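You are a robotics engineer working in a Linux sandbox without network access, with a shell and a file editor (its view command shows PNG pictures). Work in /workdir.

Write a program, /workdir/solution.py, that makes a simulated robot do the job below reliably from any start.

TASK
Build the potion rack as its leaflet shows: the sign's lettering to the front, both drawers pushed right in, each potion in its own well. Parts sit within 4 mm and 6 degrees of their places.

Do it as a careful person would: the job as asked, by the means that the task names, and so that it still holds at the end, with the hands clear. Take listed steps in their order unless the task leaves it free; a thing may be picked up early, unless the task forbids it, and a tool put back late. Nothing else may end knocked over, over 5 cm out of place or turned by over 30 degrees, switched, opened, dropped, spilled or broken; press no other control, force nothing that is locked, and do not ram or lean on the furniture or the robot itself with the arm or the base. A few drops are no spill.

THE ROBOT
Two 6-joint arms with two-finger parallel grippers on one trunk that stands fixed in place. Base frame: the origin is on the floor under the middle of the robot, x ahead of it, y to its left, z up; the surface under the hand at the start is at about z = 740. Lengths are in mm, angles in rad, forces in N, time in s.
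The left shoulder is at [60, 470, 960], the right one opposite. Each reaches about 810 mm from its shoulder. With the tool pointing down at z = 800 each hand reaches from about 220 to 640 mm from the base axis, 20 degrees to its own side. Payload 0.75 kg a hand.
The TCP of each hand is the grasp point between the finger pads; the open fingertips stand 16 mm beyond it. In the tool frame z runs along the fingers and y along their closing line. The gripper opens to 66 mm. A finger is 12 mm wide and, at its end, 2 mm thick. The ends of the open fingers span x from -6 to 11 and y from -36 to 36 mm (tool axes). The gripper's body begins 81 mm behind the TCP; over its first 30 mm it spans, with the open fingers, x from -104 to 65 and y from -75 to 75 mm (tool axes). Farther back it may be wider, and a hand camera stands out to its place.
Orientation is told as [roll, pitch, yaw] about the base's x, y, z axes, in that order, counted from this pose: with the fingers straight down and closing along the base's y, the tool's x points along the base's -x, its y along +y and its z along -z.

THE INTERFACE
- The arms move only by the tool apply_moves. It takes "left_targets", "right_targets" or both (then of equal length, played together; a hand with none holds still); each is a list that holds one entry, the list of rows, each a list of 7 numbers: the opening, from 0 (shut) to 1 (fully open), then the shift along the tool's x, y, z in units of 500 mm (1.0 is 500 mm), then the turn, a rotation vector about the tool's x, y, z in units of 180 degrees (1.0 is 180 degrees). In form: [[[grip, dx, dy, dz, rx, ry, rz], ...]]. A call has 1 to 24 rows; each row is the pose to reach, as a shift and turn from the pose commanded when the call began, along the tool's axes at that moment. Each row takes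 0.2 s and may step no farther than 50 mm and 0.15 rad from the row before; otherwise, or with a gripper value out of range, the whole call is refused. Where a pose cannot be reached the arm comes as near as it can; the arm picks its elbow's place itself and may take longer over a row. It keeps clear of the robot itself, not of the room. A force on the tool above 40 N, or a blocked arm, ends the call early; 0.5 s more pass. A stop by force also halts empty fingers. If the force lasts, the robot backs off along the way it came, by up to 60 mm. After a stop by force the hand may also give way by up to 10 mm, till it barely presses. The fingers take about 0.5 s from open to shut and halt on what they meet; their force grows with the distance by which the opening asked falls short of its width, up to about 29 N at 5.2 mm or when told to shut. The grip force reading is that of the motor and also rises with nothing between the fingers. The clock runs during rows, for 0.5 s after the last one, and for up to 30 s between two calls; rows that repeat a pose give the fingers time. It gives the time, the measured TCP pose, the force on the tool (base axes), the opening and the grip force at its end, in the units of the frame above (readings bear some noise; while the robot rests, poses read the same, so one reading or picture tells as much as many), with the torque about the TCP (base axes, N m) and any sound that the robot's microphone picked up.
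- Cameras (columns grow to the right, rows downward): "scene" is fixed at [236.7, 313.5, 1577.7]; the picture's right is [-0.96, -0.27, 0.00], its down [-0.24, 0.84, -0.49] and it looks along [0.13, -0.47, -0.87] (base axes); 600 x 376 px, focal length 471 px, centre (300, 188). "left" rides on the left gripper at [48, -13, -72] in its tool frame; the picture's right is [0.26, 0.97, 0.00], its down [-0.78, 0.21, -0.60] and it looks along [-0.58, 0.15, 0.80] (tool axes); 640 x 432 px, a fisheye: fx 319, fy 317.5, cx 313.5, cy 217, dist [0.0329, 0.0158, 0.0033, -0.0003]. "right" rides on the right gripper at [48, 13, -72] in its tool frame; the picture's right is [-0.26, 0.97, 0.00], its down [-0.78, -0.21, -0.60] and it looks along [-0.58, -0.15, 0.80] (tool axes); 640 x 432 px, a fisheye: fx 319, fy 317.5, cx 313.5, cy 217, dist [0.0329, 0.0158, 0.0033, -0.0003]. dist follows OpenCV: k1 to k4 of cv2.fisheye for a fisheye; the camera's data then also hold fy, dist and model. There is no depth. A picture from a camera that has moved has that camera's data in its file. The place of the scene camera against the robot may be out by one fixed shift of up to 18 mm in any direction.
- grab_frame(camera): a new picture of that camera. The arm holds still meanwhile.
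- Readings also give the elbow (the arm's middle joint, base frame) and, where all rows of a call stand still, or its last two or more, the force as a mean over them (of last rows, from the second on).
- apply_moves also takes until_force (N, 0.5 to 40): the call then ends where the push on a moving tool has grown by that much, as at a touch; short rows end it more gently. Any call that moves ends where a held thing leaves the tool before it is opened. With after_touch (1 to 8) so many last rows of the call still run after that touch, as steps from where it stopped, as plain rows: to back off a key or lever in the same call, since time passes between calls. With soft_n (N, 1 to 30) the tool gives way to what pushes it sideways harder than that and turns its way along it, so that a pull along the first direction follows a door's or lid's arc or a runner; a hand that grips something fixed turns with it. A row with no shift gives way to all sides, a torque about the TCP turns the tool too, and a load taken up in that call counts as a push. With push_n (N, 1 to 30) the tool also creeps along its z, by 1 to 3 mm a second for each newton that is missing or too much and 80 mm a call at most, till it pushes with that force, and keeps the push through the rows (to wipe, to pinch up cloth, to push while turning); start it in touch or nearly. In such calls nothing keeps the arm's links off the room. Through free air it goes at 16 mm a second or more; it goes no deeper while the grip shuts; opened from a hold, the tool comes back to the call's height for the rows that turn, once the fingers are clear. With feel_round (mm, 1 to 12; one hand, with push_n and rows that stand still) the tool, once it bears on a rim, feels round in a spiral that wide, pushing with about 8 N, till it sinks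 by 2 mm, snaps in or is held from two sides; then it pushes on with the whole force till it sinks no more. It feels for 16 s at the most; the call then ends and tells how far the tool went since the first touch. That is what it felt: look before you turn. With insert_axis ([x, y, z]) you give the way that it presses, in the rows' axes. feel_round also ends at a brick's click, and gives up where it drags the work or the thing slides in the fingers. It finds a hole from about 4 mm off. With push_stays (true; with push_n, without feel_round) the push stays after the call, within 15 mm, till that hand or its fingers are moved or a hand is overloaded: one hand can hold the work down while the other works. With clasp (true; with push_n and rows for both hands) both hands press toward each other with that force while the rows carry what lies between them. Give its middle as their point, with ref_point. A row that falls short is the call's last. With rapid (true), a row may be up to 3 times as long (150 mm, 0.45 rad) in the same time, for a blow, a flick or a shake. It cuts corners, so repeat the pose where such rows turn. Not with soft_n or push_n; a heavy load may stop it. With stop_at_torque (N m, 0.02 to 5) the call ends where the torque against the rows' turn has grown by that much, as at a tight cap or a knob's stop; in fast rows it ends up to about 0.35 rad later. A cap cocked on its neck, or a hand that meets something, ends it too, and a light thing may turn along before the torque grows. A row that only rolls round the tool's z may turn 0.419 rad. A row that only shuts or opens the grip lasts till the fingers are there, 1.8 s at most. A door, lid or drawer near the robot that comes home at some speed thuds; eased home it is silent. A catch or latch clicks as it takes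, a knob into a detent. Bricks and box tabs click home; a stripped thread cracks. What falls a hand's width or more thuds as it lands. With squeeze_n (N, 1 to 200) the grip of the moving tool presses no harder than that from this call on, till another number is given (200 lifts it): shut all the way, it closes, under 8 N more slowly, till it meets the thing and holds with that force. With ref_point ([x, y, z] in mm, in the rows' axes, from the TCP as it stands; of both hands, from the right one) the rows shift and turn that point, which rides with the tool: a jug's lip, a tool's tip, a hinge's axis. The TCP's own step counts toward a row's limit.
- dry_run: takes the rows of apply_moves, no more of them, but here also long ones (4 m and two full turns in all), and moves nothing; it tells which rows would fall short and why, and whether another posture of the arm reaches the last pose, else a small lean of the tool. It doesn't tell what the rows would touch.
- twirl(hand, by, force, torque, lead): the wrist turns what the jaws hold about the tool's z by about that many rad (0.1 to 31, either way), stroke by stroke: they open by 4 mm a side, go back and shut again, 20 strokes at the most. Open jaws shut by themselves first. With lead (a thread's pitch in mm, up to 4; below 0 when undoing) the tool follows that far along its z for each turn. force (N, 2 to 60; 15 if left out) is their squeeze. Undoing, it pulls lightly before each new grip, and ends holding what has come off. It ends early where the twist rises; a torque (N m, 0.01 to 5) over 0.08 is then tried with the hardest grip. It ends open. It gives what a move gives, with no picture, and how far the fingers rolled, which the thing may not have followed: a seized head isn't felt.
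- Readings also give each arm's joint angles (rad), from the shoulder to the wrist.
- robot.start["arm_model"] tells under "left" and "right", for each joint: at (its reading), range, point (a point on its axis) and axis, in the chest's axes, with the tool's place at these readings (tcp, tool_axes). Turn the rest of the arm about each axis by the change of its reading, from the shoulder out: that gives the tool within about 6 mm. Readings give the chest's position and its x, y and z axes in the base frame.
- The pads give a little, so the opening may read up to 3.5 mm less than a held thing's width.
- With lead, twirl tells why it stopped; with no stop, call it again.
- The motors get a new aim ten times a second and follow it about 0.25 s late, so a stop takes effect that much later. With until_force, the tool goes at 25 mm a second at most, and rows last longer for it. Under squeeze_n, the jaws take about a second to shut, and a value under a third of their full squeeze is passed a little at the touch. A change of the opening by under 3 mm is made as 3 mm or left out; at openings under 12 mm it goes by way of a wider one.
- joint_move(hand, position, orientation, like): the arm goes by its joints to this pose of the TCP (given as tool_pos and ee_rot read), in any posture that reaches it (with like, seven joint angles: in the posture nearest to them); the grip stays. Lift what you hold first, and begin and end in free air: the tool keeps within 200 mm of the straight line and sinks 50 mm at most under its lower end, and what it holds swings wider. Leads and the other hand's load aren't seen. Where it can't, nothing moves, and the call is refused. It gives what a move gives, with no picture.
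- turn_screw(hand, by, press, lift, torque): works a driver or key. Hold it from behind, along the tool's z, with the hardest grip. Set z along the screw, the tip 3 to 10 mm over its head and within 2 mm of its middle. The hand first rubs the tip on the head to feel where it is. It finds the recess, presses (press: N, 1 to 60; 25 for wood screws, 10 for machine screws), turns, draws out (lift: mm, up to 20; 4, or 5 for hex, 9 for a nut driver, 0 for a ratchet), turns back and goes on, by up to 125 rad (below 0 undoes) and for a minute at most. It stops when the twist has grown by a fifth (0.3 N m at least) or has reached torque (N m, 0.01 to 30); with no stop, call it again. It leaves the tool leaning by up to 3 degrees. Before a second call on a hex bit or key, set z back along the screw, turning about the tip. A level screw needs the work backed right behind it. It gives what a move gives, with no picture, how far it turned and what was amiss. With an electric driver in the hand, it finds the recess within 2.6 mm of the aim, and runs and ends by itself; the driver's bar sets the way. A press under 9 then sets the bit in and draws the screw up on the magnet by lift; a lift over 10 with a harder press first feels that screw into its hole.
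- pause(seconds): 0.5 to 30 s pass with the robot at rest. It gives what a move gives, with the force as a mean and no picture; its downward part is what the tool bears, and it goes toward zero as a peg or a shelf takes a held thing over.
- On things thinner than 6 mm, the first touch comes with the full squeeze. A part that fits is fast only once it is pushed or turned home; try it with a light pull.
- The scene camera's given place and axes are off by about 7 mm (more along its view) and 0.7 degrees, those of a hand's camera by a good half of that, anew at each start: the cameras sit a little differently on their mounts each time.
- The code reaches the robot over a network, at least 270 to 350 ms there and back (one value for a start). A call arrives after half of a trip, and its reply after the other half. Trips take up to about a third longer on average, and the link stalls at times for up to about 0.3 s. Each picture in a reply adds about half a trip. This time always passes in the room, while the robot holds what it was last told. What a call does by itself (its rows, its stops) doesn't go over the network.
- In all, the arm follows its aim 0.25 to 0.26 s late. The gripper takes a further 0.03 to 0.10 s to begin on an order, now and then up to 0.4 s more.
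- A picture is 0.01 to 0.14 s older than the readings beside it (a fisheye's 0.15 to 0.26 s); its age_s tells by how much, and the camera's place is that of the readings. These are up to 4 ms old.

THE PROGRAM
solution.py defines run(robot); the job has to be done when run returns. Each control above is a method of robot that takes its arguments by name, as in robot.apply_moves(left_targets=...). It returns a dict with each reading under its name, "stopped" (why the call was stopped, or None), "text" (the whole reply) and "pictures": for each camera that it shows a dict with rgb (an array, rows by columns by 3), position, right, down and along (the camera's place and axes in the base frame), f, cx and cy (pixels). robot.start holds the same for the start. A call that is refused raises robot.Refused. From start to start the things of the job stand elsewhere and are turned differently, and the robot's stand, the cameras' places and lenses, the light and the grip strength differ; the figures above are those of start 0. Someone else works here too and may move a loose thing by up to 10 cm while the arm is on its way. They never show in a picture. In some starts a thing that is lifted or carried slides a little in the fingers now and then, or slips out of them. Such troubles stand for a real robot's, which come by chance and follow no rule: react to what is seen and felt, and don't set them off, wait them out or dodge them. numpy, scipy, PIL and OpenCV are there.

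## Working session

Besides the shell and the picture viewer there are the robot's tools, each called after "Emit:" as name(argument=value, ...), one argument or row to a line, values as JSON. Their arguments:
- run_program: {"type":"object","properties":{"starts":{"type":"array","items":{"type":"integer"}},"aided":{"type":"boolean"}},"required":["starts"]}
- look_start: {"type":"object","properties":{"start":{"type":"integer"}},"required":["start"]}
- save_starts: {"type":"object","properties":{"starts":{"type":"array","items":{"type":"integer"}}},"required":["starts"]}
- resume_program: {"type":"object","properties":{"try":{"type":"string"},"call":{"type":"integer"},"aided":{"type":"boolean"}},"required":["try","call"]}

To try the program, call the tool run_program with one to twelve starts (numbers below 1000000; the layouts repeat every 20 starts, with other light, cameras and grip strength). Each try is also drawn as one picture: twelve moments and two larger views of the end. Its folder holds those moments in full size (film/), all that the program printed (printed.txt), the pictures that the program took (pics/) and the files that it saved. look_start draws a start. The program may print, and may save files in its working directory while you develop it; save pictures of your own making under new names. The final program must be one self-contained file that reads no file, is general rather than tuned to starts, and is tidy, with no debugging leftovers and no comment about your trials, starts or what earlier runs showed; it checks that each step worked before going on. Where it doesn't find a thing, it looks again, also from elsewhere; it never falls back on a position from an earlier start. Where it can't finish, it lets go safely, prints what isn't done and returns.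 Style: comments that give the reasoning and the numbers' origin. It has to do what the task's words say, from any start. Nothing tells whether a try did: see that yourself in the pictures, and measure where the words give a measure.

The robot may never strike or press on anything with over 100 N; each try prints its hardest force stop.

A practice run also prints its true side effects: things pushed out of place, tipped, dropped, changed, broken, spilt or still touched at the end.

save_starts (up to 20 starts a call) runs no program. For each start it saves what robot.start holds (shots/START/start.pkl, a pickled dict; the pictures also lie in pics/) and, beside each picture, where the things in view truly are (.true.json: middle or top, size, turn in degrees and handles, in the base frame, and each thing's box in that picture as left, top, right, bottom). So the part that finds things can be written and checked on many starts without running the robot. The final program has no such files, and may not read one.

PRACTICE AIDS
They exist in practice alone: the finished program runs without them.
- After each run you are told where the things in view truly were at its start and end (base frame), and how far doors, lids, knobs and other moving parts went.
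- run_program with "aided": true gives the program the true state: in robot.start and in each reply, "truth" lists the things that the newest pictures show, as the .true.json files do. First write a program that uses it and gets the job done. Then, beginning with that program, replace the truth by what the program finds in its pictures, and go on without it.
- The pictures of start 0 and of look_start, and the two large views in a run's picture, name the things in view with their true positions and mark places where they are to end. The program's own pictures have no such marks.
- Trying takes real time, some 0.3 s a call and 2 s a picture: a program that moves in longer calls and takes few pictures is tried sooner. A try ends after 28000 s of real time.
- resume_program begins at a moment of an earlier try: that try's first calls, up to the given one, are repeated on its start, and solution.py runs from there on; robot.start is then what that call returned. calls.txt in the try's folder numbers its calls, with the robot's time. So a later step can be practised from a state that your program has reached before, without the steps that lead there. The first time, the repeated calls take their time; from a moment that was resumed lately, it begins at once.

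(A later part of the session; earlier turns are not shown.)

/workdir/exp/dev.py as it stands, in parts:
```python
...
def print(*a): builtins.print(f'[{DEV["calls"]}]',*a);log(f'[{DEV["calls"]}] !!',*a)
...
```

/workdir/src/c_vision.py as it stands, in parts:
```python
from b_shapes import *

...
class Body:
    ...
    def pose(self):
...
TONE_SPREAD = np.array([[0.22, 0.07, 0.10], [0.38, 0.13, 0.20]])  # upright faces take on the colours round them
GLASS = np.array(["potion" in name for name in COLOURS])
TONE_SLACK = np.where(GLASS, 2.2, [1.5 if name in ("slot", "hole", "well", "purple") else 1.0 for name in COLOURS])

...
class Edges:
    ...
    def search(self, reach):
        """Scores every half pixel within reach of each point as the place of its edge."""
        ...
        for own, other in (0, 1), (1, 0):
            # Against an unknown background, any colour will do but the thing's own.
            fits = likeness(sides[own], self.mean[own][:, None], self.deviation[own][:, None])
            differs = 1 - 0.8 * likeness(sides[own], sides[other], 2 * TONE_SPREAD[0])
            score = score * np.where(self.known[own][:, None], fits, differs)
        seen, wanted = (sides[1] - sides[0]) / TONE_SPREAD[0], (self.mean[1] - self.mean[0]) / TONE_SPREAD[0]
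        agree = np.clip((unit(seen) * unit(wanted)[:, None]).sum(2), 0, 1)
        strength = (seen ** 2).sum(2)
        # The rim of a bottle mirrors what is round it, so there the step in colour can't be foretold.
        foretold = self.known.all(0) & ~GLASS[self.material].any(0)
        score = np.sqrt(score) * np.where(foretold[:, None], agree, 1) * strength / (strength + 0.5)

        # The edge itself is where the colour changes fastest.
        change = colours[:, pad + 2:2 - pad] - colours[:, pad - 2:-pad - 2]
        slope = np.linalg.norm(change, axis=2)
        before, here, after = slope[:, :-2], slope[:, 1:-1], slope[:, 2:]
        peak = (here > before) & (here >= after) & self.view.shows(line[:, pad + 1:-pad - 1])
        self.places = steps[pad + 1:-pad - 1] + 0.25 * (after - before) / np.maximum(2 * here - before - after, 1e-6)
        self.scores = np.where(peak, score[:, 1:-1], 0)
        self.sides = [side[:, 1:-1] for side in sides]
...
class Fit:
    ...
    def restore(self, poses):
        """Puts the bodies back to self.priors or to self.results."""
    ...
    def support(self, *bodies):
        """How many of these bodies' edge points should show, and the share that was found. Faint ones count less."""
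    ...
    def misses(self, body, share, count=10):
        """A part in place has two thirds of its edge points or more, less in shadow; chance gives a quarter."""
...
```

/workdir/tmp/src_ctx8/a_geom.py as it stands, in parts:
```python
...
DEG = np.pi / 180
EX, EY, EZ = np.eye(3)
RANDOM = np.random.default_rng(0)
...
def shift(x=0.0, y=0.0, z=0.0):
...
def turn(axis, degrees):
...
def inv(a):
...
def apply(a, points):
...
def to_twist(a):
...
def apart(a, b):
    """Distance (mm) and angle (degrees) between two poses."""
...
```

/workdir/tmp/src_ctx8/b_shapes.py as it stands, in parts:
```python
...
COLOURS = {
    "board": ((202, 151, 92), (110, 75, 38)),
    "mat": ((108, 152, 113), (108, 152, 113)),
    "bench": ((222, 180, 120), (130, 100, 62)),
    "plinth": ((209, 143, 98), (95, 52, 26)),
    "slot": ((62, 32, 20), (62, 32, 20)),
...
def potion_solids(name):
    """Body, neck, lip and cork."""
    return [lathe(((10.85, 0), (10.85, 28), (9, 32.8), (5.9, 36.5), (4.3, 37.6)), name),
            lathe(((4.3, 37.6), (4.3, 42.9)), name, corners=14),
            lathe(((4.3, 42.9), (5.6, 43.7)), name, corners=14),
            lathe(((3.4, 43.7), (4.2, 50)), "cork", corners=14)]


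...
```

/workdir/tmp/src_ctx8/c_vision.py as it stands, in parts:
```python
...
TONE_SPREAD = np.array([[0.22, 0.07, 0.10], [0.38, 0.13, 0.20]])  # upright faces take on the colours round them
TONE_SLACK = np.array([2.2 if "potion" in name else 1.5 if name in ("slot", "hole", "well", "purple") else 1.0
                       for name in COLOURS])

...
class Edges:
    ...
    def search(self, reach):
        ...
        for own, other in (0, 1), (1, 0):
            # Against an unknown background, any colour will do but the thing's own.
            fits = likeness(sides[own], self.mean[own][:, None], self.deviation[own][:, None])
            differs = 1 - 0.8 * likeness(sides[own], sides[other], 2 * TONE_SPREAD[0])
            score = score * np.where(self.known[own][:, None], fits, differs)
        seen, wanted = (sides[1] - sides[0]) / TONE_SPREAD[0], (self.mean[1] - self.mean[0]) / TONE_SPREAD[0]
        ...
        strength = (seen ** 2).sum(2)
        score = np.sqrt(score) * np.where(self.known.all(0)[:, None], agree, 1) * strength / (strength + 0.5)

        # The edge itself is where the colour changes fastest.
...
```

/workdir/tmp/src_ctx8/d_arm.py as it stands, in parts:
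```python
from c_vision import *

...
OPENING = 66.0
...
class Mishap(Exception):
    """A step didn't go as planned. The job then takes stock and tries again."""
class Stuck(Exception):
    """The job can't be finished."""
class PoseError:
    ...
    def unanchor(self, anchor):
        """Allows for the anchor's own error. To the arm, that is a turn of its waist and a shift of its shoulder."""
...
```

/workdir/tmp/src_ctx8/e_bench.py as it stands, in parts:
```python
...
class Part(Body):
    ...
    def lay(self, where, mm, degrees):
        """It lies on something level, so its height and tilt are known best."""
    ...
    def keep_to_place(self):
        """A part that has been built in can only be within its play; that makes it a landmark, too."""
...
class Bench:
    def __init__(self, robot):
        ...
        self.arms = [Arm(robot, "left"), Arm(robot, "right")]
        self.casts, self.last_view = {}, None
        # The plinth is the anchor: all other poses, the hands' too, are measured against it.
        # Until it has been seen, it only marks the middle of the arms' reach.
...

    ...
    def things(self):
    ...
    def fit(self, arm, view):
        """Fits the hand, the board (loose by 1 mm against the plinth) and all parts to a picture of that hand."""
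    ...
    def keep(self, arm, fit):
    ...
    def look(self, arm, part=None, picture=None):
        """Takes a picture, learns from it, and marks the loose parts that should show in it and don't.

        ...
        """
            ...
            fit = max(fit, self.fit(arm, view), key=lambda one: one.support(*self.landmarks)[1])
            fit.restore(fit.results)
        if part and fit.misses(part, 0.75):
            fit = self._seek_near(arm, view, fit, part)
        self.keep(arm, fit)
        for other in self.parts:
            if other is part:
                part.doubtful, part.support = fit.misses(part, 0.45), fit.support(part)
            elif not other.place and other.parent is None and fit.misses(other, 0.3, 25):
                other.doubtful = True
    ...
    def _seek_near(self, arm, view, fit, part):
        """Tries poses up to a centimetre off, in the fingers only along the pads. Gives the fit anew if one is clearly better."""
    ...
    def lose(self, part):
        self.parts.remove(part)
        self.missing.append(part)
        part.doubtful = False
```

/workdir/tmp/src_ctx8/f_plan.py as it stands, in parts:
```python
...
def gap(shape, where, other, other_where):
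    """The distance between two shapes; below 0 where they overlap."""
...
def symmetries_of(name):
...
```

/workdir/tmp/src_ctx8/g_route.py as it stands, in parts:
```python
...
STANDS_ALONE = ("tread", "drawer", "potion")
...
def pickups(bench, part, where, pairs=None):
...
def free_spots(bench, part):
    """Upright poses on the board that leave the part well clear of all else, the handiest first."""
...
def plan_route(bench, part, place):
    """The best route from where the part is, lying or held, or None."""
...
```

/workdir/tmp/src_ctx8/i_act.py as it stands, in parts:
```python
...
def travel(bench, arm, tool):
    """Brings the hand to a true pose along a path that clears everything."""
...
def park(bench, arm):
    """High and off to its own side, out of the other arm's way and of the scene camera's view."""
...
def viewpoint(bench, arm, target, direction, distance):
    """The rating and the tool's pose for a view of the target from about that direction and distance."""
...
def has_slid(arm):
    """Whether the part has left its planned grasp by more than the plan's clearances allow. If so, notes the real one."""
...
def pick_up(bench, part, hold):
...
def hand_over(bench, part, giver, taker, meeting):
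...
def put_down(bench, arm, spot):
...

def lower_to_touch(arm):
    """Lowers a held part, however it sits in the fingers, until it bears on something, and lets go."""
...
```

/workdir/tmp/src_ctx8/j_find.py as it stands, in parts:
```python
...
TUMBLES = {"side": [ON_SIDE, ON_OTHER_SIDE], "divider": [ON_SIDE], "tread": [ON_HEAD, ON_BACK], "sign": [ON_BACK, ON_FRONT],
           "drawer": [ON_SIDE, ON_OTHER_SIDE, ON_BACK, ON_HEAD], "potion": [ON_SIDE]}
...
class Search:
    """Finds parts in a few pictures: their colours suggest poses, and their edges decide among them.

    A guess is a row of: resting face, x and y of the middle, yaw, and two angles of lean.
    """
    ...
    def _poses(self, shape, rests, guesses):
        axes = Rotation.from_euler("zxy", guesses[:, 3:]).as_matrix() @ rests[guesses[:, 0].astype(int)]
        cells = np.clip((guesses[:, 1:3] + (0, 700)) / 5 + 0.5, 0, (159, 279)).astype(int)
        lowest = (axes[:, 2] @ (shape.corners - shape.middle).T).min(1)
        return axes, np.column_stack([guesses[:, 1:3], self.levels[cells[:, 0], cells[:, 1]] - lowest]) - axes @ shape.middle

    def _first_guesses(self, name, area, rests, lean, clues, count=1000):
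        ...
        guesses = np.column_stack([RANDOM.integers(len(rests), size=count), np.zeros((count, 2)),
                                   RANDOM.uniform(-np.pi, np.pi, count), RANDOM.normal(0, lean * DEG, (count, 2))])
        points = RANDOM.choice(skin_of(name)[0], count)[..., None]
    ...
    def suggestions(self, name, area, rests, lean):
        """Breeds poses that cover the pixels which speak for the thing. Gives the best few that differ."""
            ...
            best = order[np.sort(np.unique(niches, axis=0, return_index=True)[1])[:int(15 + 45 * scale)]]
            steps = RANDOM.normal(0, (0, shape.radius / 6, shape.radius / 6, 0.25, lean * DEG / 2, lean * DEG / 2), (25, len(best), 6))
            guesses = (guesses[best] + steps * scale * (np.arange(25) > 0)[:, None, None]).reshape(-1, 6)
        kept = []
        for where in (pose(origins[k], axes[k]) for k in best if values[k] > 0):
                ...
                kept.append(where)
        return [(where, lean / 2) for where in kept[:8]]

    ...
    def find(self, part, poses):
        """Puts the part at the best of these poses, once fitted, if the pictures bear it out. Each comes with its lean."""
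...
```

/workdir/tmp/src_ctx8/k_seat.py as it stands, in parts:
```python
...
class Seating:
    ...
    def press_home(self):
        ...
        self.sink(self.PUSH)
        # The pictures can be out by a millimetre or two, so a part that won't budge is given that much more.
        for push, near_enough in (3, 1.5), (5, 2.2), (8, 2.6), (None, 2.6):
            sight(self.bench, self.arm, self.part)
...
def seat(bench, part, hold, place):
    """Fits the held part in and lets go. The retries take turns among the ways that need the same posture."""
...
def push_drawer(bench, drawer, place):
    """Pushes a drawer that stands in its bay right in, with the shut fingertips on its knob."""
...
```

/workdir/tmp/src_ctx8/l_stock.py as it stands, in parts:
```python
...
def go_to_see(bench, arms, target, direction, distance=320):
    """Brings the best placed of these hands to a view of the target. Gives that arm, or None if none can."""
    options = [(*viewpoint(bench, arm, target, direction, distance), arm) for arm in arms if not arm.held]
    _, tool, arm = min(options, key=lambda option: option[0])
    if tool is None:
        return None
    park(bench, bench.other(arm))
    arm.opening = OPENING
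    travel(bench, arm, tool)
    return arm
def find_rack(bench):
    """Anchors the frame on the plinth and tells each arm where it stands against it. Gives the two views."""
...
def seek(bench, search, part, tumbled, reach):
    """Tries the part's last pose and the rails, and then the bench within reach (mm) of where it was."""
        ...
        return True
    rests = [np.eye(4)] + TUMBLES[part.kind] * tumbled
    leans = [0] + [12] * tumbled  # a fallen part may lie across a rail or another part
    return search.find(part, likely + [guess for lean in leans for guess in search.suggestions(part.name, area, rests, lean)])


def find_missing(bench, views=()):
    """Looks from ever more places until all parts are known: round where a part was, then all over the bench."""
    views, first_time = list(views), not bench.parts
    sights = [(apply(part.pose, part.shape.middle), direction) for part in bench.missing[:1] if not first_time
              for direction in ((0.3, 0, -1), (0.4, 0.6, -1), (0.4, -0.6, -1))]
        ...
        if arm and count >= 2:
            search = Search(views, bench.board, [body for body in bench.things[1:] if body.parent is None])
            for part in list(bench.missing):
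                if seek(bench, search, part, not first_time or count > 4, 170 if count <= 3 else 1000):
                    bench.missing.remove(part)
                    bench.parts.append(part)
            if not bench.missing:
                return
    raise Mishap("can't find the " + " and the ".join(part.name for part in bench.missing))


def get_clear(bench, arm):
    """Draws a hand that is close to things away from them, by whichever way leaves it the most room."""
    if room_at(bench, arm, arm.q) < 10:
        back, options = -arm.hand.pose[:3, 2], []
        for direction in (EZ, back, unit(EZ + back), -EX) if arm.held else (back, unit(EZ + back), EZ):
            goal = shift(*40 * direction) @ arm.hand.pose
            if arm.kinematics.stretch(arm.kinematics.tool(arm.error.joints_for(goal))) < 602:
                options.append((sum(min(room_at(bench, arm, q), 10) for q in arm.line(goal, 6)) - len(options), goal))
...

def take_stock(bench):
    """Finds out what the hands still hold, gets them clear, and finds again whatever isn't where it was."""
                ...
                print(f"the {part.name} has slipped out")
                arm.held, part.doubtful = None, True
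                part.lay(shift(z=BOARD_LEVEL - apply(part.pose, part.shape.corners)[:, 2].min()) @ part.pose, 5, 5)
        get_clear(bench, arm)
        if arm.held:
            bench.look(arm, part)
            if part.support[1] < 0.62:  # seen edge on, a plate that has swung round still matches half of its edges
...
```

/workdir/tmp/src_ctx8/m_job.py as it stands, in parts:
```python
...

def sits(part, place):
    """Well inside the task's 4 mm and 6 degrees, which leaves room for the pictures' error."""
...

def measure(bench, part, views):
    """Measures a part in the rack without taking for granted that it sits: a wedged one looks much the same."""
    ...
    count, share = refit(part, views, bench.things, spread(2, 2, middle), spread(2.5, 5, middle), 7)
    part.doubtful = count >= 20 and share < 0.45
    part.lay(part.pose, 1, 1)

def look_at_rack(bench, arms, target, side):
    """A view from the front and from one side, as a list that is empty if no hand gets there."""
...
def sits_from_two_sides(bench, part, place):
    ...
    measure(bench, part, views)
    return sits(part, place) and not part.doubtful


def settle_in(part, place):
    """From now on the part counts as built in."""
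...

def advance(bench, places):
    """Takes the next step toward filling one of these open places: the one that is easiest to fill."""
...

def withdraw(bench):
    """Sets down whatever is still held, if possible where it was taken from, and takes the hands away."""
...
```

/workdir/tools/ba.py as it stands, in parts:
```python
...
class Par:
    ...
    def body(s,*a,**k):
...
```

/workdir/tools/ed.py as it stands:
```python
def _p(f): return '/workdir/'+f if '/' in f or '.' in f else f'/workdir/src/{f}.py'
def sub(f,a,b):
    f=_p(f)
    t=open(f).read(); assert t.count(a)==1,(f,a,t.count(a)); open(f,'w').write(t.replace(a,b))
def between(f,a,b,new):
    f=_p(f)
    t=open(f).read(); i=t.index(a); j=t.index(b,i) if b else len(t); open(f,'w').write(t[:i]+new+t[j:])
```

```bash
cd /workdir && export OMP_NUM_THREADS=1 OPENBLAS_NUM_THREADS=1; cp tmp/src_ctx8/c_vision.py src/c_vision.py; ./py - <<'E'
from ed import *
sub('c_vision',"""TONE_SLACK = np.array([2.2 if "potion" in name else 1.5 if name in ("slot", "hole", "well", "purple") else 1.0
                       for name in COLOURS])""","""GLASS = np.array(["potion" in name for name in COLOURS])
TONE_SLACK = np.where(GLASS, 2.2, [1.5 if name in ("slot", "hole", "well", "purple") else 1.0 for name in COLOURS])""")
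sub('c_vision',"""        score = np.sqrt(score) * np.where(self.known.all(0)[:, None], agree, 1) * strength / (strength + 0.5)
""","""        # The rim of a bottle mirrors what is round it, so there the step in colour can't be foretold.
        foretold = self.known.all(0) & ~GLASS[self.material].any(0)
        score = np.sqrt(score) * np.where(foretold[:, None], agree, 1) * strength / (strength + 0.5)
""")
sub('b_shapes',"((10.85, 0), (10.85, 28), (9, 32.8), (5.9, 36.5), (4.3, 37.6))","((11, 0), (11, 28), (9.1, 32.8), (6, 36.5), (4.3, 37.6))")
sub('b_shapes',"((3.4, 43.7), (4.2, 50))","((3.5, 43.7), (4.3, 50))")
E
V=1 ./py tmp/chain.py potion 028 029; grep -h "refit .* [23] views" runs/02[89]*/log.txt | grep -v "29_start2[01][07]" | sed -E 's/ *refit (.*) [23] views ([0-9]+),([0-9.]+) .*err\[ *([-0-9.]+) +([-0-9.]+) +([-0-9.]+) *\].*/\1,\3,\4,\5,\6/' | ./py -c "
import sys,collections,numpy as np
R=collections.defaultdict(list)
for l in sys.stdin:
    p=l.strip().split(',')
    if len(p)==5: R[p[0]].append([float(x) for x in p[1:]])
for k,v in R.items():
    v=np.array(v);print(k,len(v),'share',np.percentile(v[:,0],[0,5,10,50]).round(2),'err p50',np.median(v[:,1:],0),'p95',np.percentile(np.abs(v[:,1:]),95,axis=0).round(1))
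"
```

```text
[]
blue potion 60 mean [0.5, -0.32, 0.76] p90 [1.2 1.3 1.2] max [1.7 2.  2. ] share [0.77, 0.78, 0.83, 0.95] wrong [0.43, 0.59, 0.61]
[('209', 429, [3.1, 0.7, -2.0])]
green potion 79 mean [0.5, -0.04, 0.52] p90 [1.7 1.2 1.6] max [3.7 1.8 2. ] share [0.65, 0.66, 0.75, 0.91] wrong [0.37, 0.55, 0.7]
[]
red potion 77 mean [0.33, -0.21, 0.41] p90 [1.3 0.9 1.1] max [1.8 1.4 2. ] share [0.58, 0.59, 0.66, 0.81] wrong [0.34, 0.56, 0.68]
[('200', 753, [0.2, -0.9, 3.6])]
yellow potion 135 mean [0.17, -0.27, 1.45] p90 [0.9 0.9 2.5] max [1.5 1.6 3.3] share [0.54, 0.59, 0.61, 0.73] wrong [0.3, 0.54, 0.69]
side 50 share [0.91 0.93 0.93 0.96] err p50 [ 0.45  0.   -0.2 ] p95 [1.3 1.  0.7]
divider 27 share [0.61 0.66 0.74 0.96] err p50 [ 0.7  0.1 -0.8] p95 [1.2 0.9 8.2]
tread 48 share [0.76 0.78 0.8  0.84] err p50 [0.05 0.1  0.55] p95 [1.  1.1 1.1]
sign 25 share [0.92 0.93 0.95 0.97] err p50 [0.1 0.  0.8] p95 [0.8 1.  1.3]
drawer 46 share [0.68 0.74 0.76 0.83] err p50 [0.35 0.1  0.2 ] p95 [1.9 1.8 1.3]
green potion 25 share [0.78 0.86 0.87 0.91] err p50 [ 0.6 -0.1  0.3] p95 [2.  1.1 1.8]
blue potion 23 share [0.89 0.89 0.9  0.92] err p50 [0.8 0.1 0.5] p95 [2. 1. 1.]
red potion 24 share [0.73 0.75 0.76 0.82] err p50 [0.1 0.  0.5] p95 [1.7 0.9 1.2]
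yellow potion 42 share [0.7  0.73 0.75 0.82] err p50 [-0.05 -0.6   0.7 ] p95 [1.4 1.8 1.4]
```

```bash
cd /workdir && grep "refit divider . views" runs/02[89]*/log.txt | grep -v "29_start2[01][07]" | cut -c10-130; grep -h "sits.*False" runs/02[89]*/log.txt | awk '!/-4[0-9]\.|-3[0-9]\./' | cut -c1-80 | head -30
```

```text
start112/log.txt:   refit divider 2 views 118,0.97 moved[ 0.7  0.1 -0.4  0.1 -0.2 -0.1] err[ 0.8  0.3 -0.5] 0s
start112/log.txt:   refit divider 2 views 25,0.76 moved[ 0.3  0.2 -0.1 -0.4  0.  -0.1] err[ 0.7  0.3 -0.5] 0s
start128/log.txt:   refit divider 2 views 111,0.99 moved[ 0.6  0.2 -0.3  0.1 -0.2 -0.1] err[ 1.   0.3 -0.5] 1s
start128/log.txt:   refit divider 2 views 36,0.81 moved[ 0.4 -0.  -0.5 -0.6 -0.1 -0.2] err[ 0.8  1.1 -1. ] 0s
start134/log.txt:   refit divider 2 views 117,0.97 moved[ 0.8 -0.2 -0.1  0.1 -0.3 -0.2] err[ 0.8 -0.2 -0.6] 1s
start134/log.txt:   refit divider 2 views 23,0.78 moved[ 0.1 -0.1  0.  -0.2 -0.4 -0.2] err[-0.7  0.4 -0.5] 0s
start156/log.txt:   refit divider 2 views 116,0.99 moved[ 0.3 -0.2  0.1  0.  -0.1  0. ] err[-0.4 -0.3 -0.2] 0s
start156/log.txt:   refit divider 2 views 21,0.90 moved[ 0.1 -0.1 -0.1 -0.5 -0.3 -0. ] err[ 0.3 -0.8 -0.5] 0s
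start201/log.txt:   refit divider 2 views 107,0.99 moved[ 0.2 -0.1 -0.9 -0.3 -0.1 -0. ] err[ 0.5  0.1 -1.3] 1s
start201/log.txt:   refit divider 2 views 30,0.96 moved[ 0.3 -0.3 -0.3 -0.1 -0.2 -0.2] err[ 0.8 -0.1 -0.9] 0s
start202/log.txt:   refit divider 2 views 121,1.00 moved[ 1.   0.1 -0.3  0.1 -0.6 -0.2] err[ 1.2  0.3 -0.5] 1s
start202/log.txt:   refit divider 2 views 32,0.89 moved[ 0.4 -0.5 -0.4 -0.1 -0.  -0.2] err[ 0.8 -0.2 -0.9] 0s
start203/log.txt:   refit divider 2 views 109,0.97 moved[ 0.1 -0.3 -0.2 -0.4 -0.1  0.1] err[ 0.4  0.  -0.9] 0s
start203/log.txt:   refit divider 2 views 37,0.92 moved[ 0.4  0.2 -0.3  0.8 -0.1 -0.1] err[ 0.8  0.3 -0.9] 1s
start205/log.txt:   refit divider 2 views 109,0.97 moved[-0.   0.2 -0.1  0.1  0.   0.2] err[ 0.1  0.1 -0.5] 0s
start205/log.txt:   refit divider 2 views 27,0.96 moved[ 0.1  0.1 -1.  -0.   0.2  0.4] err[ 0.7  0.2 -1.5] 0s
start206/log.txt:   refit divider 2 views 123,0.96 moved[ 0.5 -0.3 -0.2  0.  -0.2 -0. ] err[ 0.4 -0.2 -0.1] 0s
start206/log.txt:   refit divider 2 views 20,0.95 moved[ 0.   0.1 -0.1  0.2  0.2 -0. ] err[-0.6 -0.  -0.6] 1s
start209/log.txt:   refit divider 2 views 116,1.00 moved[ 0.8 -0.1 -0.3  0.  -0.2  0.1] err[ 1.  -0.4 -1. ] 1s
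start209/log.txt:   refit divider 2 views 34,0.91 moved[ 0.4  0.3 -0.2  0.3 -0.3  0.1] err[ 0.8  0.2 -0.8] 0s
   sits sign False [-1.9  0.2  7.   5.2 -0.7  1.6]
   sits sign False [-1.9  0.2  7.   5.2 -0.7  1.6]
   sits red potion False [-1.7 -1.2  3.4 -0.8  0.9  7.8]
   sits red potion False [-1.7 -1.2  3.4 -0.8  0.9  7.8]
   sits left drawer False [ 2.4 -0.9 -1.5 -0.1  0.   0.8]
   sits right drawer False [ 3.4 -2.1 -1.7 -0.   0.   0.5]
   sits green potion False [-2.2 -1.7  1.  -3.2  3.6 -0.1]
   sits green potion False [-2.2 -1.7  1.  -3.2  3.6 -0.1]
   sits yellow potion False [-2.  -0.8  2.8  0.6  1.2  0. ]
   sits yellow potion False [-1.1 -0.6  4.6  1.4 -2.7  0.4]
   sits yellow potion False [-1.1 -0.6  4.6  1.4 -2.7  0.4]
   sits right drawer False [-9.2 -0.9 -0.4 -0.1 -0.1  1.7]
   sits right drawer False [ 2.7 -0.7 -1.3 -0.1  0.1  0.8]
   sits divider False [ 1.7  4.8  1.6  5.4 -1.4 -4.3]
   sits divider False [-2.8  0.9 12.1 -2.4 -3.3 -2.5]
   sits divider False [-0.3  2.3  2.5 -0.7 -0.1 -3.8]
   sits green potion False [ 1.8  0.3 -2.3  1.   2.5  0.1]
   sits green potion False [ 1.8  0.3 -2.3  1.   2.5  0.1]
   sits red potion False [ 2.3  1.7  0.5  0.8 -4.6  1.3]
   sits red potion False [ 2.3  1.7  0.5  0.8 -4.6  1.3]
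   sits left drawer False [-1.8  0.7  3.2  0.4  0.8  2.8]
   sits left drawer False [-2.6  0.8  3.   0.9  0.2  2.8]
   sits left drawer False [-1.7  0.8  2.6  0.5 -0.2  1.9]
```

```bash
cd /workdir && ./py - <<'E'
from ed import *
# ---- search
between('j_find',"# The turns that put each kind","BEARINGS =","""# The turns that put a part on each of its six sides. One that has fallen among others may rest on any of them.
RESTS = [np.eye(4), turn(EX, 90), turn(EX, -90), turn(EY, 90), turn(EY, -90), turn(EY, 180)]
""")
E
sed -n 1,16p src/j_find.py; cat tools/ed.py; grep -n "8[2-9]\|9[0-9]" runs/029_start200/log.txt | sed -n 1,1p >/dev/null; awk '/hand_over side/{f=1} f' runs/029_start200/log.txt | head -22 | cut -c1-200; sed -n 88,94p runs/029_start200/calls.txt | cut -c1-300
```

```text
from i_act import *

# ----------------------------------------------------------------------------
# Finding things that may be anywhere
# ----------------------------------------------------------------------------

# The turns that put a part on each of its six sides. One that has fallen among others may rest on any of them.
RESTS = [np.eye(4), turn(EX, 90), turn(EX, -90), turn(EY, 90), turn(EY, -90), turn(EY, 180)]
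BEARINGS = unit(RANDOM.normal(size=(400, 3)))


@functools.lru_cache(None)
def skin_of(name):
    """Points spread evenly over a shape, their normals and materials, and the area that each shows to each bearing."""
    shape, found = SHAPES[name], []
    for eye in shape.middle + 2000 * BEARINGS[:100]:
def _p(f): return '/workdir/'+f if '/' in f or '.' in f else f'/workdir/src/{f}.py'
def sub(f,a,b):
    f=_p(f)
    t=open(f).read(); assert t.count(a)==1,(f,a,t.count(a)); open(f,'w').write(t.replace(a,b))
def between(f,a,b,new):
    f=_p(f)
    t=open(f).read(); i=t.index(a); j=t.index(b,i) if b else len(t); open(f,'w').write(t[:i]+new+t[j:])
[17] hand_over side [420.  -49.1 884.8] R 0.0 p[-22  0 38] z[ 0 6 -8] cam[-0 8 6] str462
   look19 l marks=158,0.96 hand[-0.3  0.7 -1.  -0.2  0.3  0.1] side=45,0.96 w=7.0 slid[1.8 0.3] at[-21.8  92.  133.7   6.6  -6.5  90.5] err[-0.7  1.1  1.9]
   look21 r marks=136,0.99 hand[-0.2  1.7 -2.7  0.2  0.3 -0.2] side=92,0.97 at[-22.3  91.1 130.6   7.   -6.5  90.7] err[-0.8 -0.1  0.7]
   look24 r marks=115,0.97 hand[ 0.2  0.1  0.5  0.  -0.   0. ] side=102,0.87 at[-22.5  91.4 129.7   7.2  -6.7  90.6] err[-0.  -0.1  0.8]
   look32 r marks=44,1.00 hand[ 0.7  0.2 -0.1 -0.1  0.2  0.1] side=63,0.96 w=7.0 slid[3.  0.1] at[-21.7  92.1 128.8   7.2  -7.1  90.9] err[-0.5 -0.9  0.8]
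== checkpoint 33
   look35 r marks=44,1.00 hand[-0.6 -0.4 -0.4  0.  -0.1 -0. ] side=64,0.96 w=7.0 slid[3.2 0.2] at[-21.3  92.4 128.4   7.1  -7.   90.8] err[-1.1 -0.4  0.4]
[35] seat left side R 0.8 p[-22  0 38] z[ 5 -0 -9] cam[ 9 -0 5] str473 pivot[-36.   0.   0.] entry[ 4.  -1.8 14.  -3.  -7.8  0. ]
   look40 r marks=179,0.96 hand[ 0.6  0.6  0.2 -0.2 -0.6 -0.1] side=64,0.95 w=7.0 slid[3.3 0.3] at[ 8.4 60.9 41.8 -3.9 -7.  -0.1] err[ 0.5 -0.6 -0. ]
   look42 r marks=188,0.96 hand[-0.5 -0.2  0.1  0.1  0.   0. ] side=62,0.97 w=7.0 slid[3.3 0.3] at[ 9.  65.3 27.4 -3.  -7.5 -0. ] err[ 0.3 -0.4  0.6]
      lean46 cmd[ 4.  -1.8 14.  -3.  -7.8  0. ] now[ 4.8 -2.2 12.8 -3.1 -8.   0.2] F[-0.6  1.8  6.3] depth 1.2
    sweep (array([0., 1., 0.]), 3, np.float64(4.0)) [ 4.8 -2.2 12.8 -3.1 -8.   0.2]
      lean47 cmd[ 4.   0.2 12.8 -3.  -7.8  0. ] now[ 5.  -2.3 12.7 -3.1 -8.1  0.4] F[1.4 2.9 6.9] depth 1.3
      lean48 cmd[ 4.   2.2 12.7 -3.  -7.8  0. ] now[ 4.8 -2.3 12.7 -3.2 -8.   0.5] F[-1.1 -2.6  9.2] depth 1.3
      lean49 cmd[ 4.   4.2 12.7 -3.  -7.8  0. ] now[ 4.6 -1.3 12.5 -3.4 -7.8  0.4] F[-1.2 -4.   7.5] depth 1.5
      lean50 cmd[ 4.   6.2 12.5 -3.  -7.8  0. ] now[ 1.3 -0.3  5.5 -3.8 -7.2  0.3] F[-1.6 -1.8  0.4] depth 8.5
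      lean51 cmd[ 4.   2.9  5.5 -3.  -7.8  0. ] now[ 1.8  0.   1.7 -3.6 -7.3  0. ] F[-2.  -0.3  3.2] depth 12.3
   look52 r marks=162,0.95 hand[ 0.3  0.3  0.1 -0.   0.1 -0. ] side=49,0.96 w=7.0 slid[2.9 2. ] at[ 6.7 65.6 11.8 -3.8 -5.7  0. ] err[ 0.7  0.1 -0.8]
      lean53 cmd[-0.6 -0.5  8.5 -3.8 -5.7  0. ] now[-0.5 -1.6  8.9 -3.9 -5.6 -0.3] F[ 3.2  5.8 -4.1] depth 5.1
      lean54 cmd[-2.1 -0.5  8.5 -3.8 -5.7  0. ] now[-0.5 -1.4  9.1 -3.8 -5.8 -0.2] F[ 2.7  2.8 -2.3] depth 4.9
      lean55 cmd[-3.6 -0.5  8.5 -3.8 -5.7  0. ] now[-0.8 -1.4  9.4 -3.8 -5.8 -0.1] F[ 5.4  5.5 -2.9] depth 4.6
      lean56 cmd[-3.6 -0.5  8.5  0.   0.   0. ] now[-2.1 -0.9 10.2  0.2 -0.3 -0.2] F[ 3.6  3.8 -2.4] depth 3.8
88 202.9 s grab_frame
89 204.6 s apply_moves
90 206.5 s apply_moves
91 208.0 s apply_moves
92 210.3 s apply_moves
93 211.7 s apply_moves
94 213.9 s apply_moves
```

```bash
cd /workdir && ./py - <<'E'
from ed import *
sub('j_find',"A guess is a row of: resting face, x and y of the middle, yaw, and two angles of lean.","A guess is a row of: resting face, x and y of the middle, yaw, two angles of lean, and a height over the surface.")
sub('j_find','''        axes = Rotation.from_euler("zxy", guesses[:, 3:]).as_matrix()''','''        axes = Rotation.from_euler("zxy", guesses[:, 3:6]).as_matrix()''')
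sub('j_find','''        return axes, np.column_stack([guesses[:, 1:3], self.levels[cells[:, 0], cells[:, 1]] - lowest]) - axes @ shape.middle
''','''        heights = self.levels[cells[:, 0], cells[:, 1]] + guesses[:, 6] - lowest
        return axes, np.column_stack([guesses[:, 1:3], heights]) - axes @ shape.middle
''')
sub('j_find',"RANDOM.uniform(-np.pi, np.pi, count), RANDOM.normal(0, lean * DEG, (count, 2))])","RANDOM.uniform(-np.pi, np.pi, count), RANDOM.normal(0, (DEG, DEG, 0.6), (count, 3)) * lean])")
sub('j_find','''            steps = RANDOM.normal(0, (0, shape.radius / 6, shape.radius / 6, 0.25, lean * DEG / 2, lean * DEG / 2), (25, len(best), 6))
            guesses = (guesses[best] + steps * scale * (np.arange(25) > 0)[:, None, None]).reshape(-1, 6)
''','''            strides = 0, shape.radius / 6, shape.radius / 6, 0.25, lean * DEG / 2, lean * DEG / 2, lean / 3
            steps = RANDOM.normal(0, strides, (25, len(best), 7)) * scale
            guesses = (guesses[best] + steps * (np.arange(25) > 0)[:, None, None]).reshape(-1, 7)
''')
sub('j_find',"        return [(where, lean / 2) for where in kept[:8]]","        return [(where, min(lean / 2, 6)) for where in kept[:8]]")
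# ---- stock
sub('l_stock','''    options = [(*viewpoint(bench, arm, target, direction, distance), arm) for arm in arms if not arm.held]
    _, tool, arm = min(options, key=lambda option: option[0])
    if tool is None:
        return None
    park(bench, bench.other(arm))
    arm.opening = OPENING
''','''    arms = [arm for arm in arms if not arm.held] or arms
    options = [(*viewpoint(bench, arm, target, direction, distance), arm) for arm in arms]
    _, tool, arm = min(options, key=lambda option: option[0])
    if tool is None:
        return None
    park(bench, bench.other(arm))
    arm.opening = 0 if arm.held else OPENING
''')
sub('l_stock','''    rests = [np.eye(4)] + TUMBLES[part.kind] * tumbled
    leans = [0] + [12] * tumbled  # a fallen part may lie across a rail or another part
    return search.find(part, likely + [guess for lean in leans for guess in search.suggestions(part.name, area, rests, lean)])
''','''    # A fallen part may lie flat, across a rail or another part, or lean on the rack.
    for rests, lean in [(RESTS[:1], 0)] + [(RESTS, 0), (RESTS, 10), (RESTS, 25)] * tumbled:
        likely += search.suggestions(part.name, area, rests, lean)
    return search.find(part, likely)


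def search_in(bench, views):
    return Search(views, bench.board, [body for body in bench.things[1:] if body.parent is None])


def look_closer(bench, part, views):
    """From afar a part can look much the same upside down. So it is sought once more, in close views from two sides."""
    middle = apply(part.pose, part.shape.middle)
    bench.lose(part)
    for side in 1, -1:
        arm = go_to_see(bench, bench.arms, middle, (0.5, 0.9 * side, -1), 210)
        views = views + ([bench.look(arm)] if arm else [])
    if not seek(bench, search_in(bench, views[-4:]), part, True, 35):
        raise Mishap(f"a closer look doesn't bear out the {part.name}")
    bench.regain(part)
''')
sub('l_stock','''    views, first_time = list(views), not bench.parts
''','''    views, first_time, sought = list(views), not bench.parts, list(bench.missing)
''')
sub('l_stock','''            search = Search(views, bench.board, [body for body in bench.things[1:] if body.parent is None])
''','''            search = search_in(bench, views)
''')
sub('l_stock','''                    bench.missing.remove(part)
                    bench.parts.append(part)
            if not bench.missing:
                return
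''','''                    bench.regain(part)
            if not bench.missing:
                for part in sought * (not first_time):
                    look_closer(bench, part, views)
                return
''')
sub('l_stock','''def take_stock(bench):''','''def regain_bearings(bench):
    """The board has been pushed, or a hand isn't where it seems. Each arm finds the rack again from above."""
    for arm in bench.arms:
        if go_to_see(bench, [arm], bench.plinth.pose[:3, 3], (0.6, 0, -1), 380):
            arm.error.unanchor(bench.plinth.pose[:3, 3])
            bench.look(arm)
    bench.astray = False


def take_stock(bench):''')
sub('l_stock','''                arm.held, part.doubtful = None, True
''','''                arm.held, part.doubtful = None, True
                for other in bench.parts:
                    if other.parent is None and not other.place:
                        other.lay(other.pose, 2, 2)  # it may have been hit
''')
sub('l_stock','''        get_clear(bench, arm)
        if arm.held:
            bench.look(arm, part)
''','''        get_clear(bench, arm)
    if bench.astray:
        regain_bearings(bench)
    for arm in bench.arms:
        if part := arm.held:
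            bench.look(arm, part)
''')
sub('e_bench','''        self.casts, self.last_view = {}, None
''','''        self.casts, self.last_view, self.astray = {}, None, False
''')
sub('e_bench','''            fit.restore(fit.results)
        if part and fit.misses(part, 0.75):''','''            fit.restore(fit.results)
            if count >= 30 and fit.support(*self.landmarks)[1] < 0.35:
                fit.restore(fit.priors)
                self.astray = True
                raise Mishap(f"the {arm.name} hand's camera doesn't see the rack where it was")
        if part and fit.misses(part, 0.75):''')
sub('e_bench','''        part.doubtful = False''' if False else '''        self.missing.append(part)
        part.doubtful = False
''','''        self.missing.append(part)
        part.doubtful = False

    def regain(self, part):
        self.missing.remove(part)
        self.parts.append(part)
''')
E
grep -n "bench.parts.remove\|bench.parts.append" src/*.py
```

```text
src/l_stock.py:120:    bench.parts.remove(part)
src/l_stock.py:122:    bench.parts.append(part)
src/l_stock.py:130:        bench.parts.remove(part)
src/l_stock.py:132:        bench.parts.append(part)
```

```bash
cd /workdir && ./py - <<'E'
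from ed import *
sub('e_bench','''            if count >= 30 and fit.support(*self.landmarks)[1] < 0.35:
                fit.restore(fit.priors)
                self.astray = True
                raise Mishap(f"the {arm.name} hand's camera doesn't see the rack where it was")
        if part and fit.misses(part, 0.75):
            fit = self._seek_near(arm, view, fit, part)
        self.keep(arm, fit)
''','''        if part and fit.misses(part, 0.75):
            fit = self._seek_near(arm, view, fit, part)
        self.astray = part is not None and count >= 30 and fit.support(*self.landmarks)[1] < 0.35
        if self.astray:
            fit.restore(fit.priors)
        else:
            self.keep(arm, fit)
''')
sub('e_bench','''            elif not other.place and other.parent is None and fit.misses(other, 0.3, 25):''','''            elif not (other.place or other.parent or self.astray) and fit.misses(other, 0.3, 25):''')
sub('e_bench','''        self.casts, self.last_view, self.astray = {}, None, False
''','''        self.casts, self.last_view = {}, None
        self.astray = False  # whether the last close look has missed the rack
''')
sub('i_act','''    bench.look(arm, part)
    if part.doubtful:
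''','''    bench.look(arm, part)
    if bench.astray:
        raise Mishap(f"the {arm.name} hand's camera doesn't see the rack where it was")
    if part.doubtful:
''')
sub('l_stock','''            arm.error.unanchor(bench.plinth.pose[:3, 3])
            bench.look(arm)
    bench.astray = False
''','''            arm.error.unanchor(bench.plinth.pose[:3, 3])
            bench.look(arm)
''')
# ---- seating tolerance
sub('k_seat','''        # The pictures can be out by a millimetre or two, so a part that won't budge is given that much more.
        for push, near_enough in (3, 1.5), (5, 2.2), (8, 2.6), (None, 2.6):''','''        # Along the view, the pictures can be out by 3 mm. So a part that won't budge is given ever more, up to
        # where it is still safe to let go; a view from the side then tells whether it sits.
        for push, near_enough in (3, 1.5), (5, 2.5), (8, 3.5), (None, 4.5):''')
between('m_job','def sits(part, place):','def measure(','''def departure(part, place):
    """How far a part's middle is from its place (mm) and by how much it is turned (degrees).

    What the rack itself rules out is the pictures' error and doesn't count: no part sinks below its place,
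    and a drawer in its bay can only be too far out.
    """
    relative = inv(place.plinth.pose @ place.local) @ part.pose
    off = apply(relative, part.shape.middle) - part.shape.middle
    off[2] -= np.clip(off[2], -3, 0)
    turned = min(apart(twin, relative)[1] for twin in symmetries_of(part.name))
    if part.kind == "potion":
        turned = np.arccos(min(relative[2, 2], 1)) / DEG
    if in_bay(part, place):
        return max(-off[0], 0), 0.0
    return np.linalg.norm(off), turned


def sits(part, place):
    """Well inside the task's 4 mm and 6 degrees, which leaves room for the pictures' error."""
    return not part.doubtful and max(np.divide(departure(part, place), (2.8, 4.5))) < 1


def in_bay(part, place):
    off = to_twist(inv(place.pose) @ part.pose)
    return part.kind == "drawer" and (np.abs(off + (25, 0, 0, 0, 0, 0)) < (31, 6, 5, 0.12, 0.12, 0.2)).all()


''')
sub('m_job','''    part.doubtful = count >= 20 and share < 0.45
''','''    # In plain view, a plate has over nine tenths of its edge points, and the other parts have seven tenths.
    part.doubtful = count >= 20 and share < (0.8 if count >= 70 and part.kind not in STANDS_ALONE else 0.45)
''')
sub('m_job',"    return sits(part, place) and not part.doubtful\n","    return sits(part, place)\n")
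between('m_job','def advance(bench, places):','def withdraw(','''def in_the_way(bench, part, place):
    """The other loose parts that lie in a place or in the way into it."""
    passing = [place.pose @ step for step in (*place.ways[0].steps, np.eye(4))]
    return [other for other in bench.parts if other is not part and not other.place
            and min(gap(part.shape, where, other.shape, other.pose) for where in passing) < 3]


def shift_aside(bench, parts):
    """Lays one of these parts down elsewhere, to clear a place or to come at it anew."""
    for arm in bench.arms:
        if arm.held:
            return lay_aside(bench, arm)
    for part in parts:
        for hold in pickups(bench, part, part.pose)[:1]:
            pick_up(bench, part, hold)
            return lay_aside(bench, hold.arm)
    raise Stuck(f"no hand can get at the {parts[0].name}")


def advance(bench, places):
    """Takes the next step toward filling one of these open places."""
    held = [arm.held for arm in bench.arms if arm.held]
    pairs = [(part, place) for place in places for part in held or bench.parts if part.name == place.name and not part.place]
    for part, place in pairs * (not held):
        if max(np.divide(departure(part, place), (8, 12))) < 1 and sits_from_two_sides(bench, part, place):
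            return settle_in(part, place)
        if part.doubtful:
            raise Mishap(f"the {part.name} doesn't look right")
        if in_bay(part, place):
            return push_drawer(bench, part, place)
    blockers = {pair: in_the_way(bench, *pair) for pair in pairs}
    options = [(route, *pair) for pair in pairs if not blockers[pair] and (route := plan_route(bench, *pair))]
    if not options:
        return shift_aside(bench, sum(blockers.values(), []) + [part for part, _ in pairs])
    # A part that has been taken before comes first, as it may lie awkwardly. Otherwise the easiest does.
    route, part, place = min(options, key=lambda option: (option[1].origin is None, option[0].flaw))
    arm = route.first.arm
    if not held:
        pick_up(bench, part, route.first)
        if has_slid(arm):
            return
    if route.seat:
        seat(bench, part, route.seat, place)
    elif route.taker:
        hand_over(bench, part, arm, route.taker, route.meeting)
    else:
        put_down(bench, arm, route.spot)


def inspect(bench, steps):
    """Measures what has been built afresh, from two sides. Gives the places whose parts don't sit.

    They count as open again, unless later steps have been built round them.
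    """
    middle, faulty = apply(bench.plinth.pose, (-10, 0, 80)), []
    views = look_at_rack(bench, bench.arms, middle, 1) + look_at_rack(bench, bench.arms, middle, -1)
    built = [[place for place in step if place.part] for step in steps]
    for k, place in ((k, place) for k, step in enumerate(built) for place in step):
        part, before = place.part, place.part.pose
        measure(bench, part, views)
        if not sits(part, place):
            faulty.append(place)
            if part.kind in ("sign", "drawer", "potion") or not any(built[k + 1:]):
                part.place = place.part = None
                continue
            part.local, part.doubtful = before, False
        part.keep_to_place()
    return faulty


def build(bench, steps):
    """Works through the leaflet's steps. After a mishap it takes stock and goes on from what it finds."""
    turns = collections.Counter()
    find_missing(bench, find_rack(bench))
    while True:
        places = tuple(next(filter(None, ([place for place in step if not place.part] for step in steps)), []))
        # A part takes up to five turns of this loop when all goes well. If it takes many more, the fault may lie in the rack.
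        turns[places] += 1
        if turns[places] > (35 if places else 5):
            raise Stuck("too many tries")
        try:
            take_stock(bench)
            if places and turns[places] % 9:
                advance(bench, places)
            elif not (faulty := inspect(bench, steps)) and not places:
                return
            elif not places and all(place.part for place in faulty):
                raise Stuck("not seen to sit: " + ", ".join(place.title for place in faulty))
        except Mishap as mishap:
            print(mishap)


''')
sub('i_act','''def lower_to_touch(arm):''','''def lay_aside(bench, arm):
    """Sets a held part down at a free spot, upright if the grasp allows, and else as it hangs where it came from."""
    part = arm.held
    for spot in itertools.islice(free_spots(bench, part), 60 * (part.kind in STANDS_ALONE)):
        for hold in pickups(bench, part, spot, [(arm, arm.grasp)]):
            return put_down(bench, arm, spot @ hold.twin)
    start = apply(part.origin, part.shape.middle) + (0, 0, 60)
    travel(bench, arm, shift(*start - apply(part.origin, part.shape.middle)) @ part.origin @ inv(part.local))
    lower_to_touch(arm)
    part.doubtful = True


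def lower_to_touch(arm):''')
E

```

```text
(no output)
```

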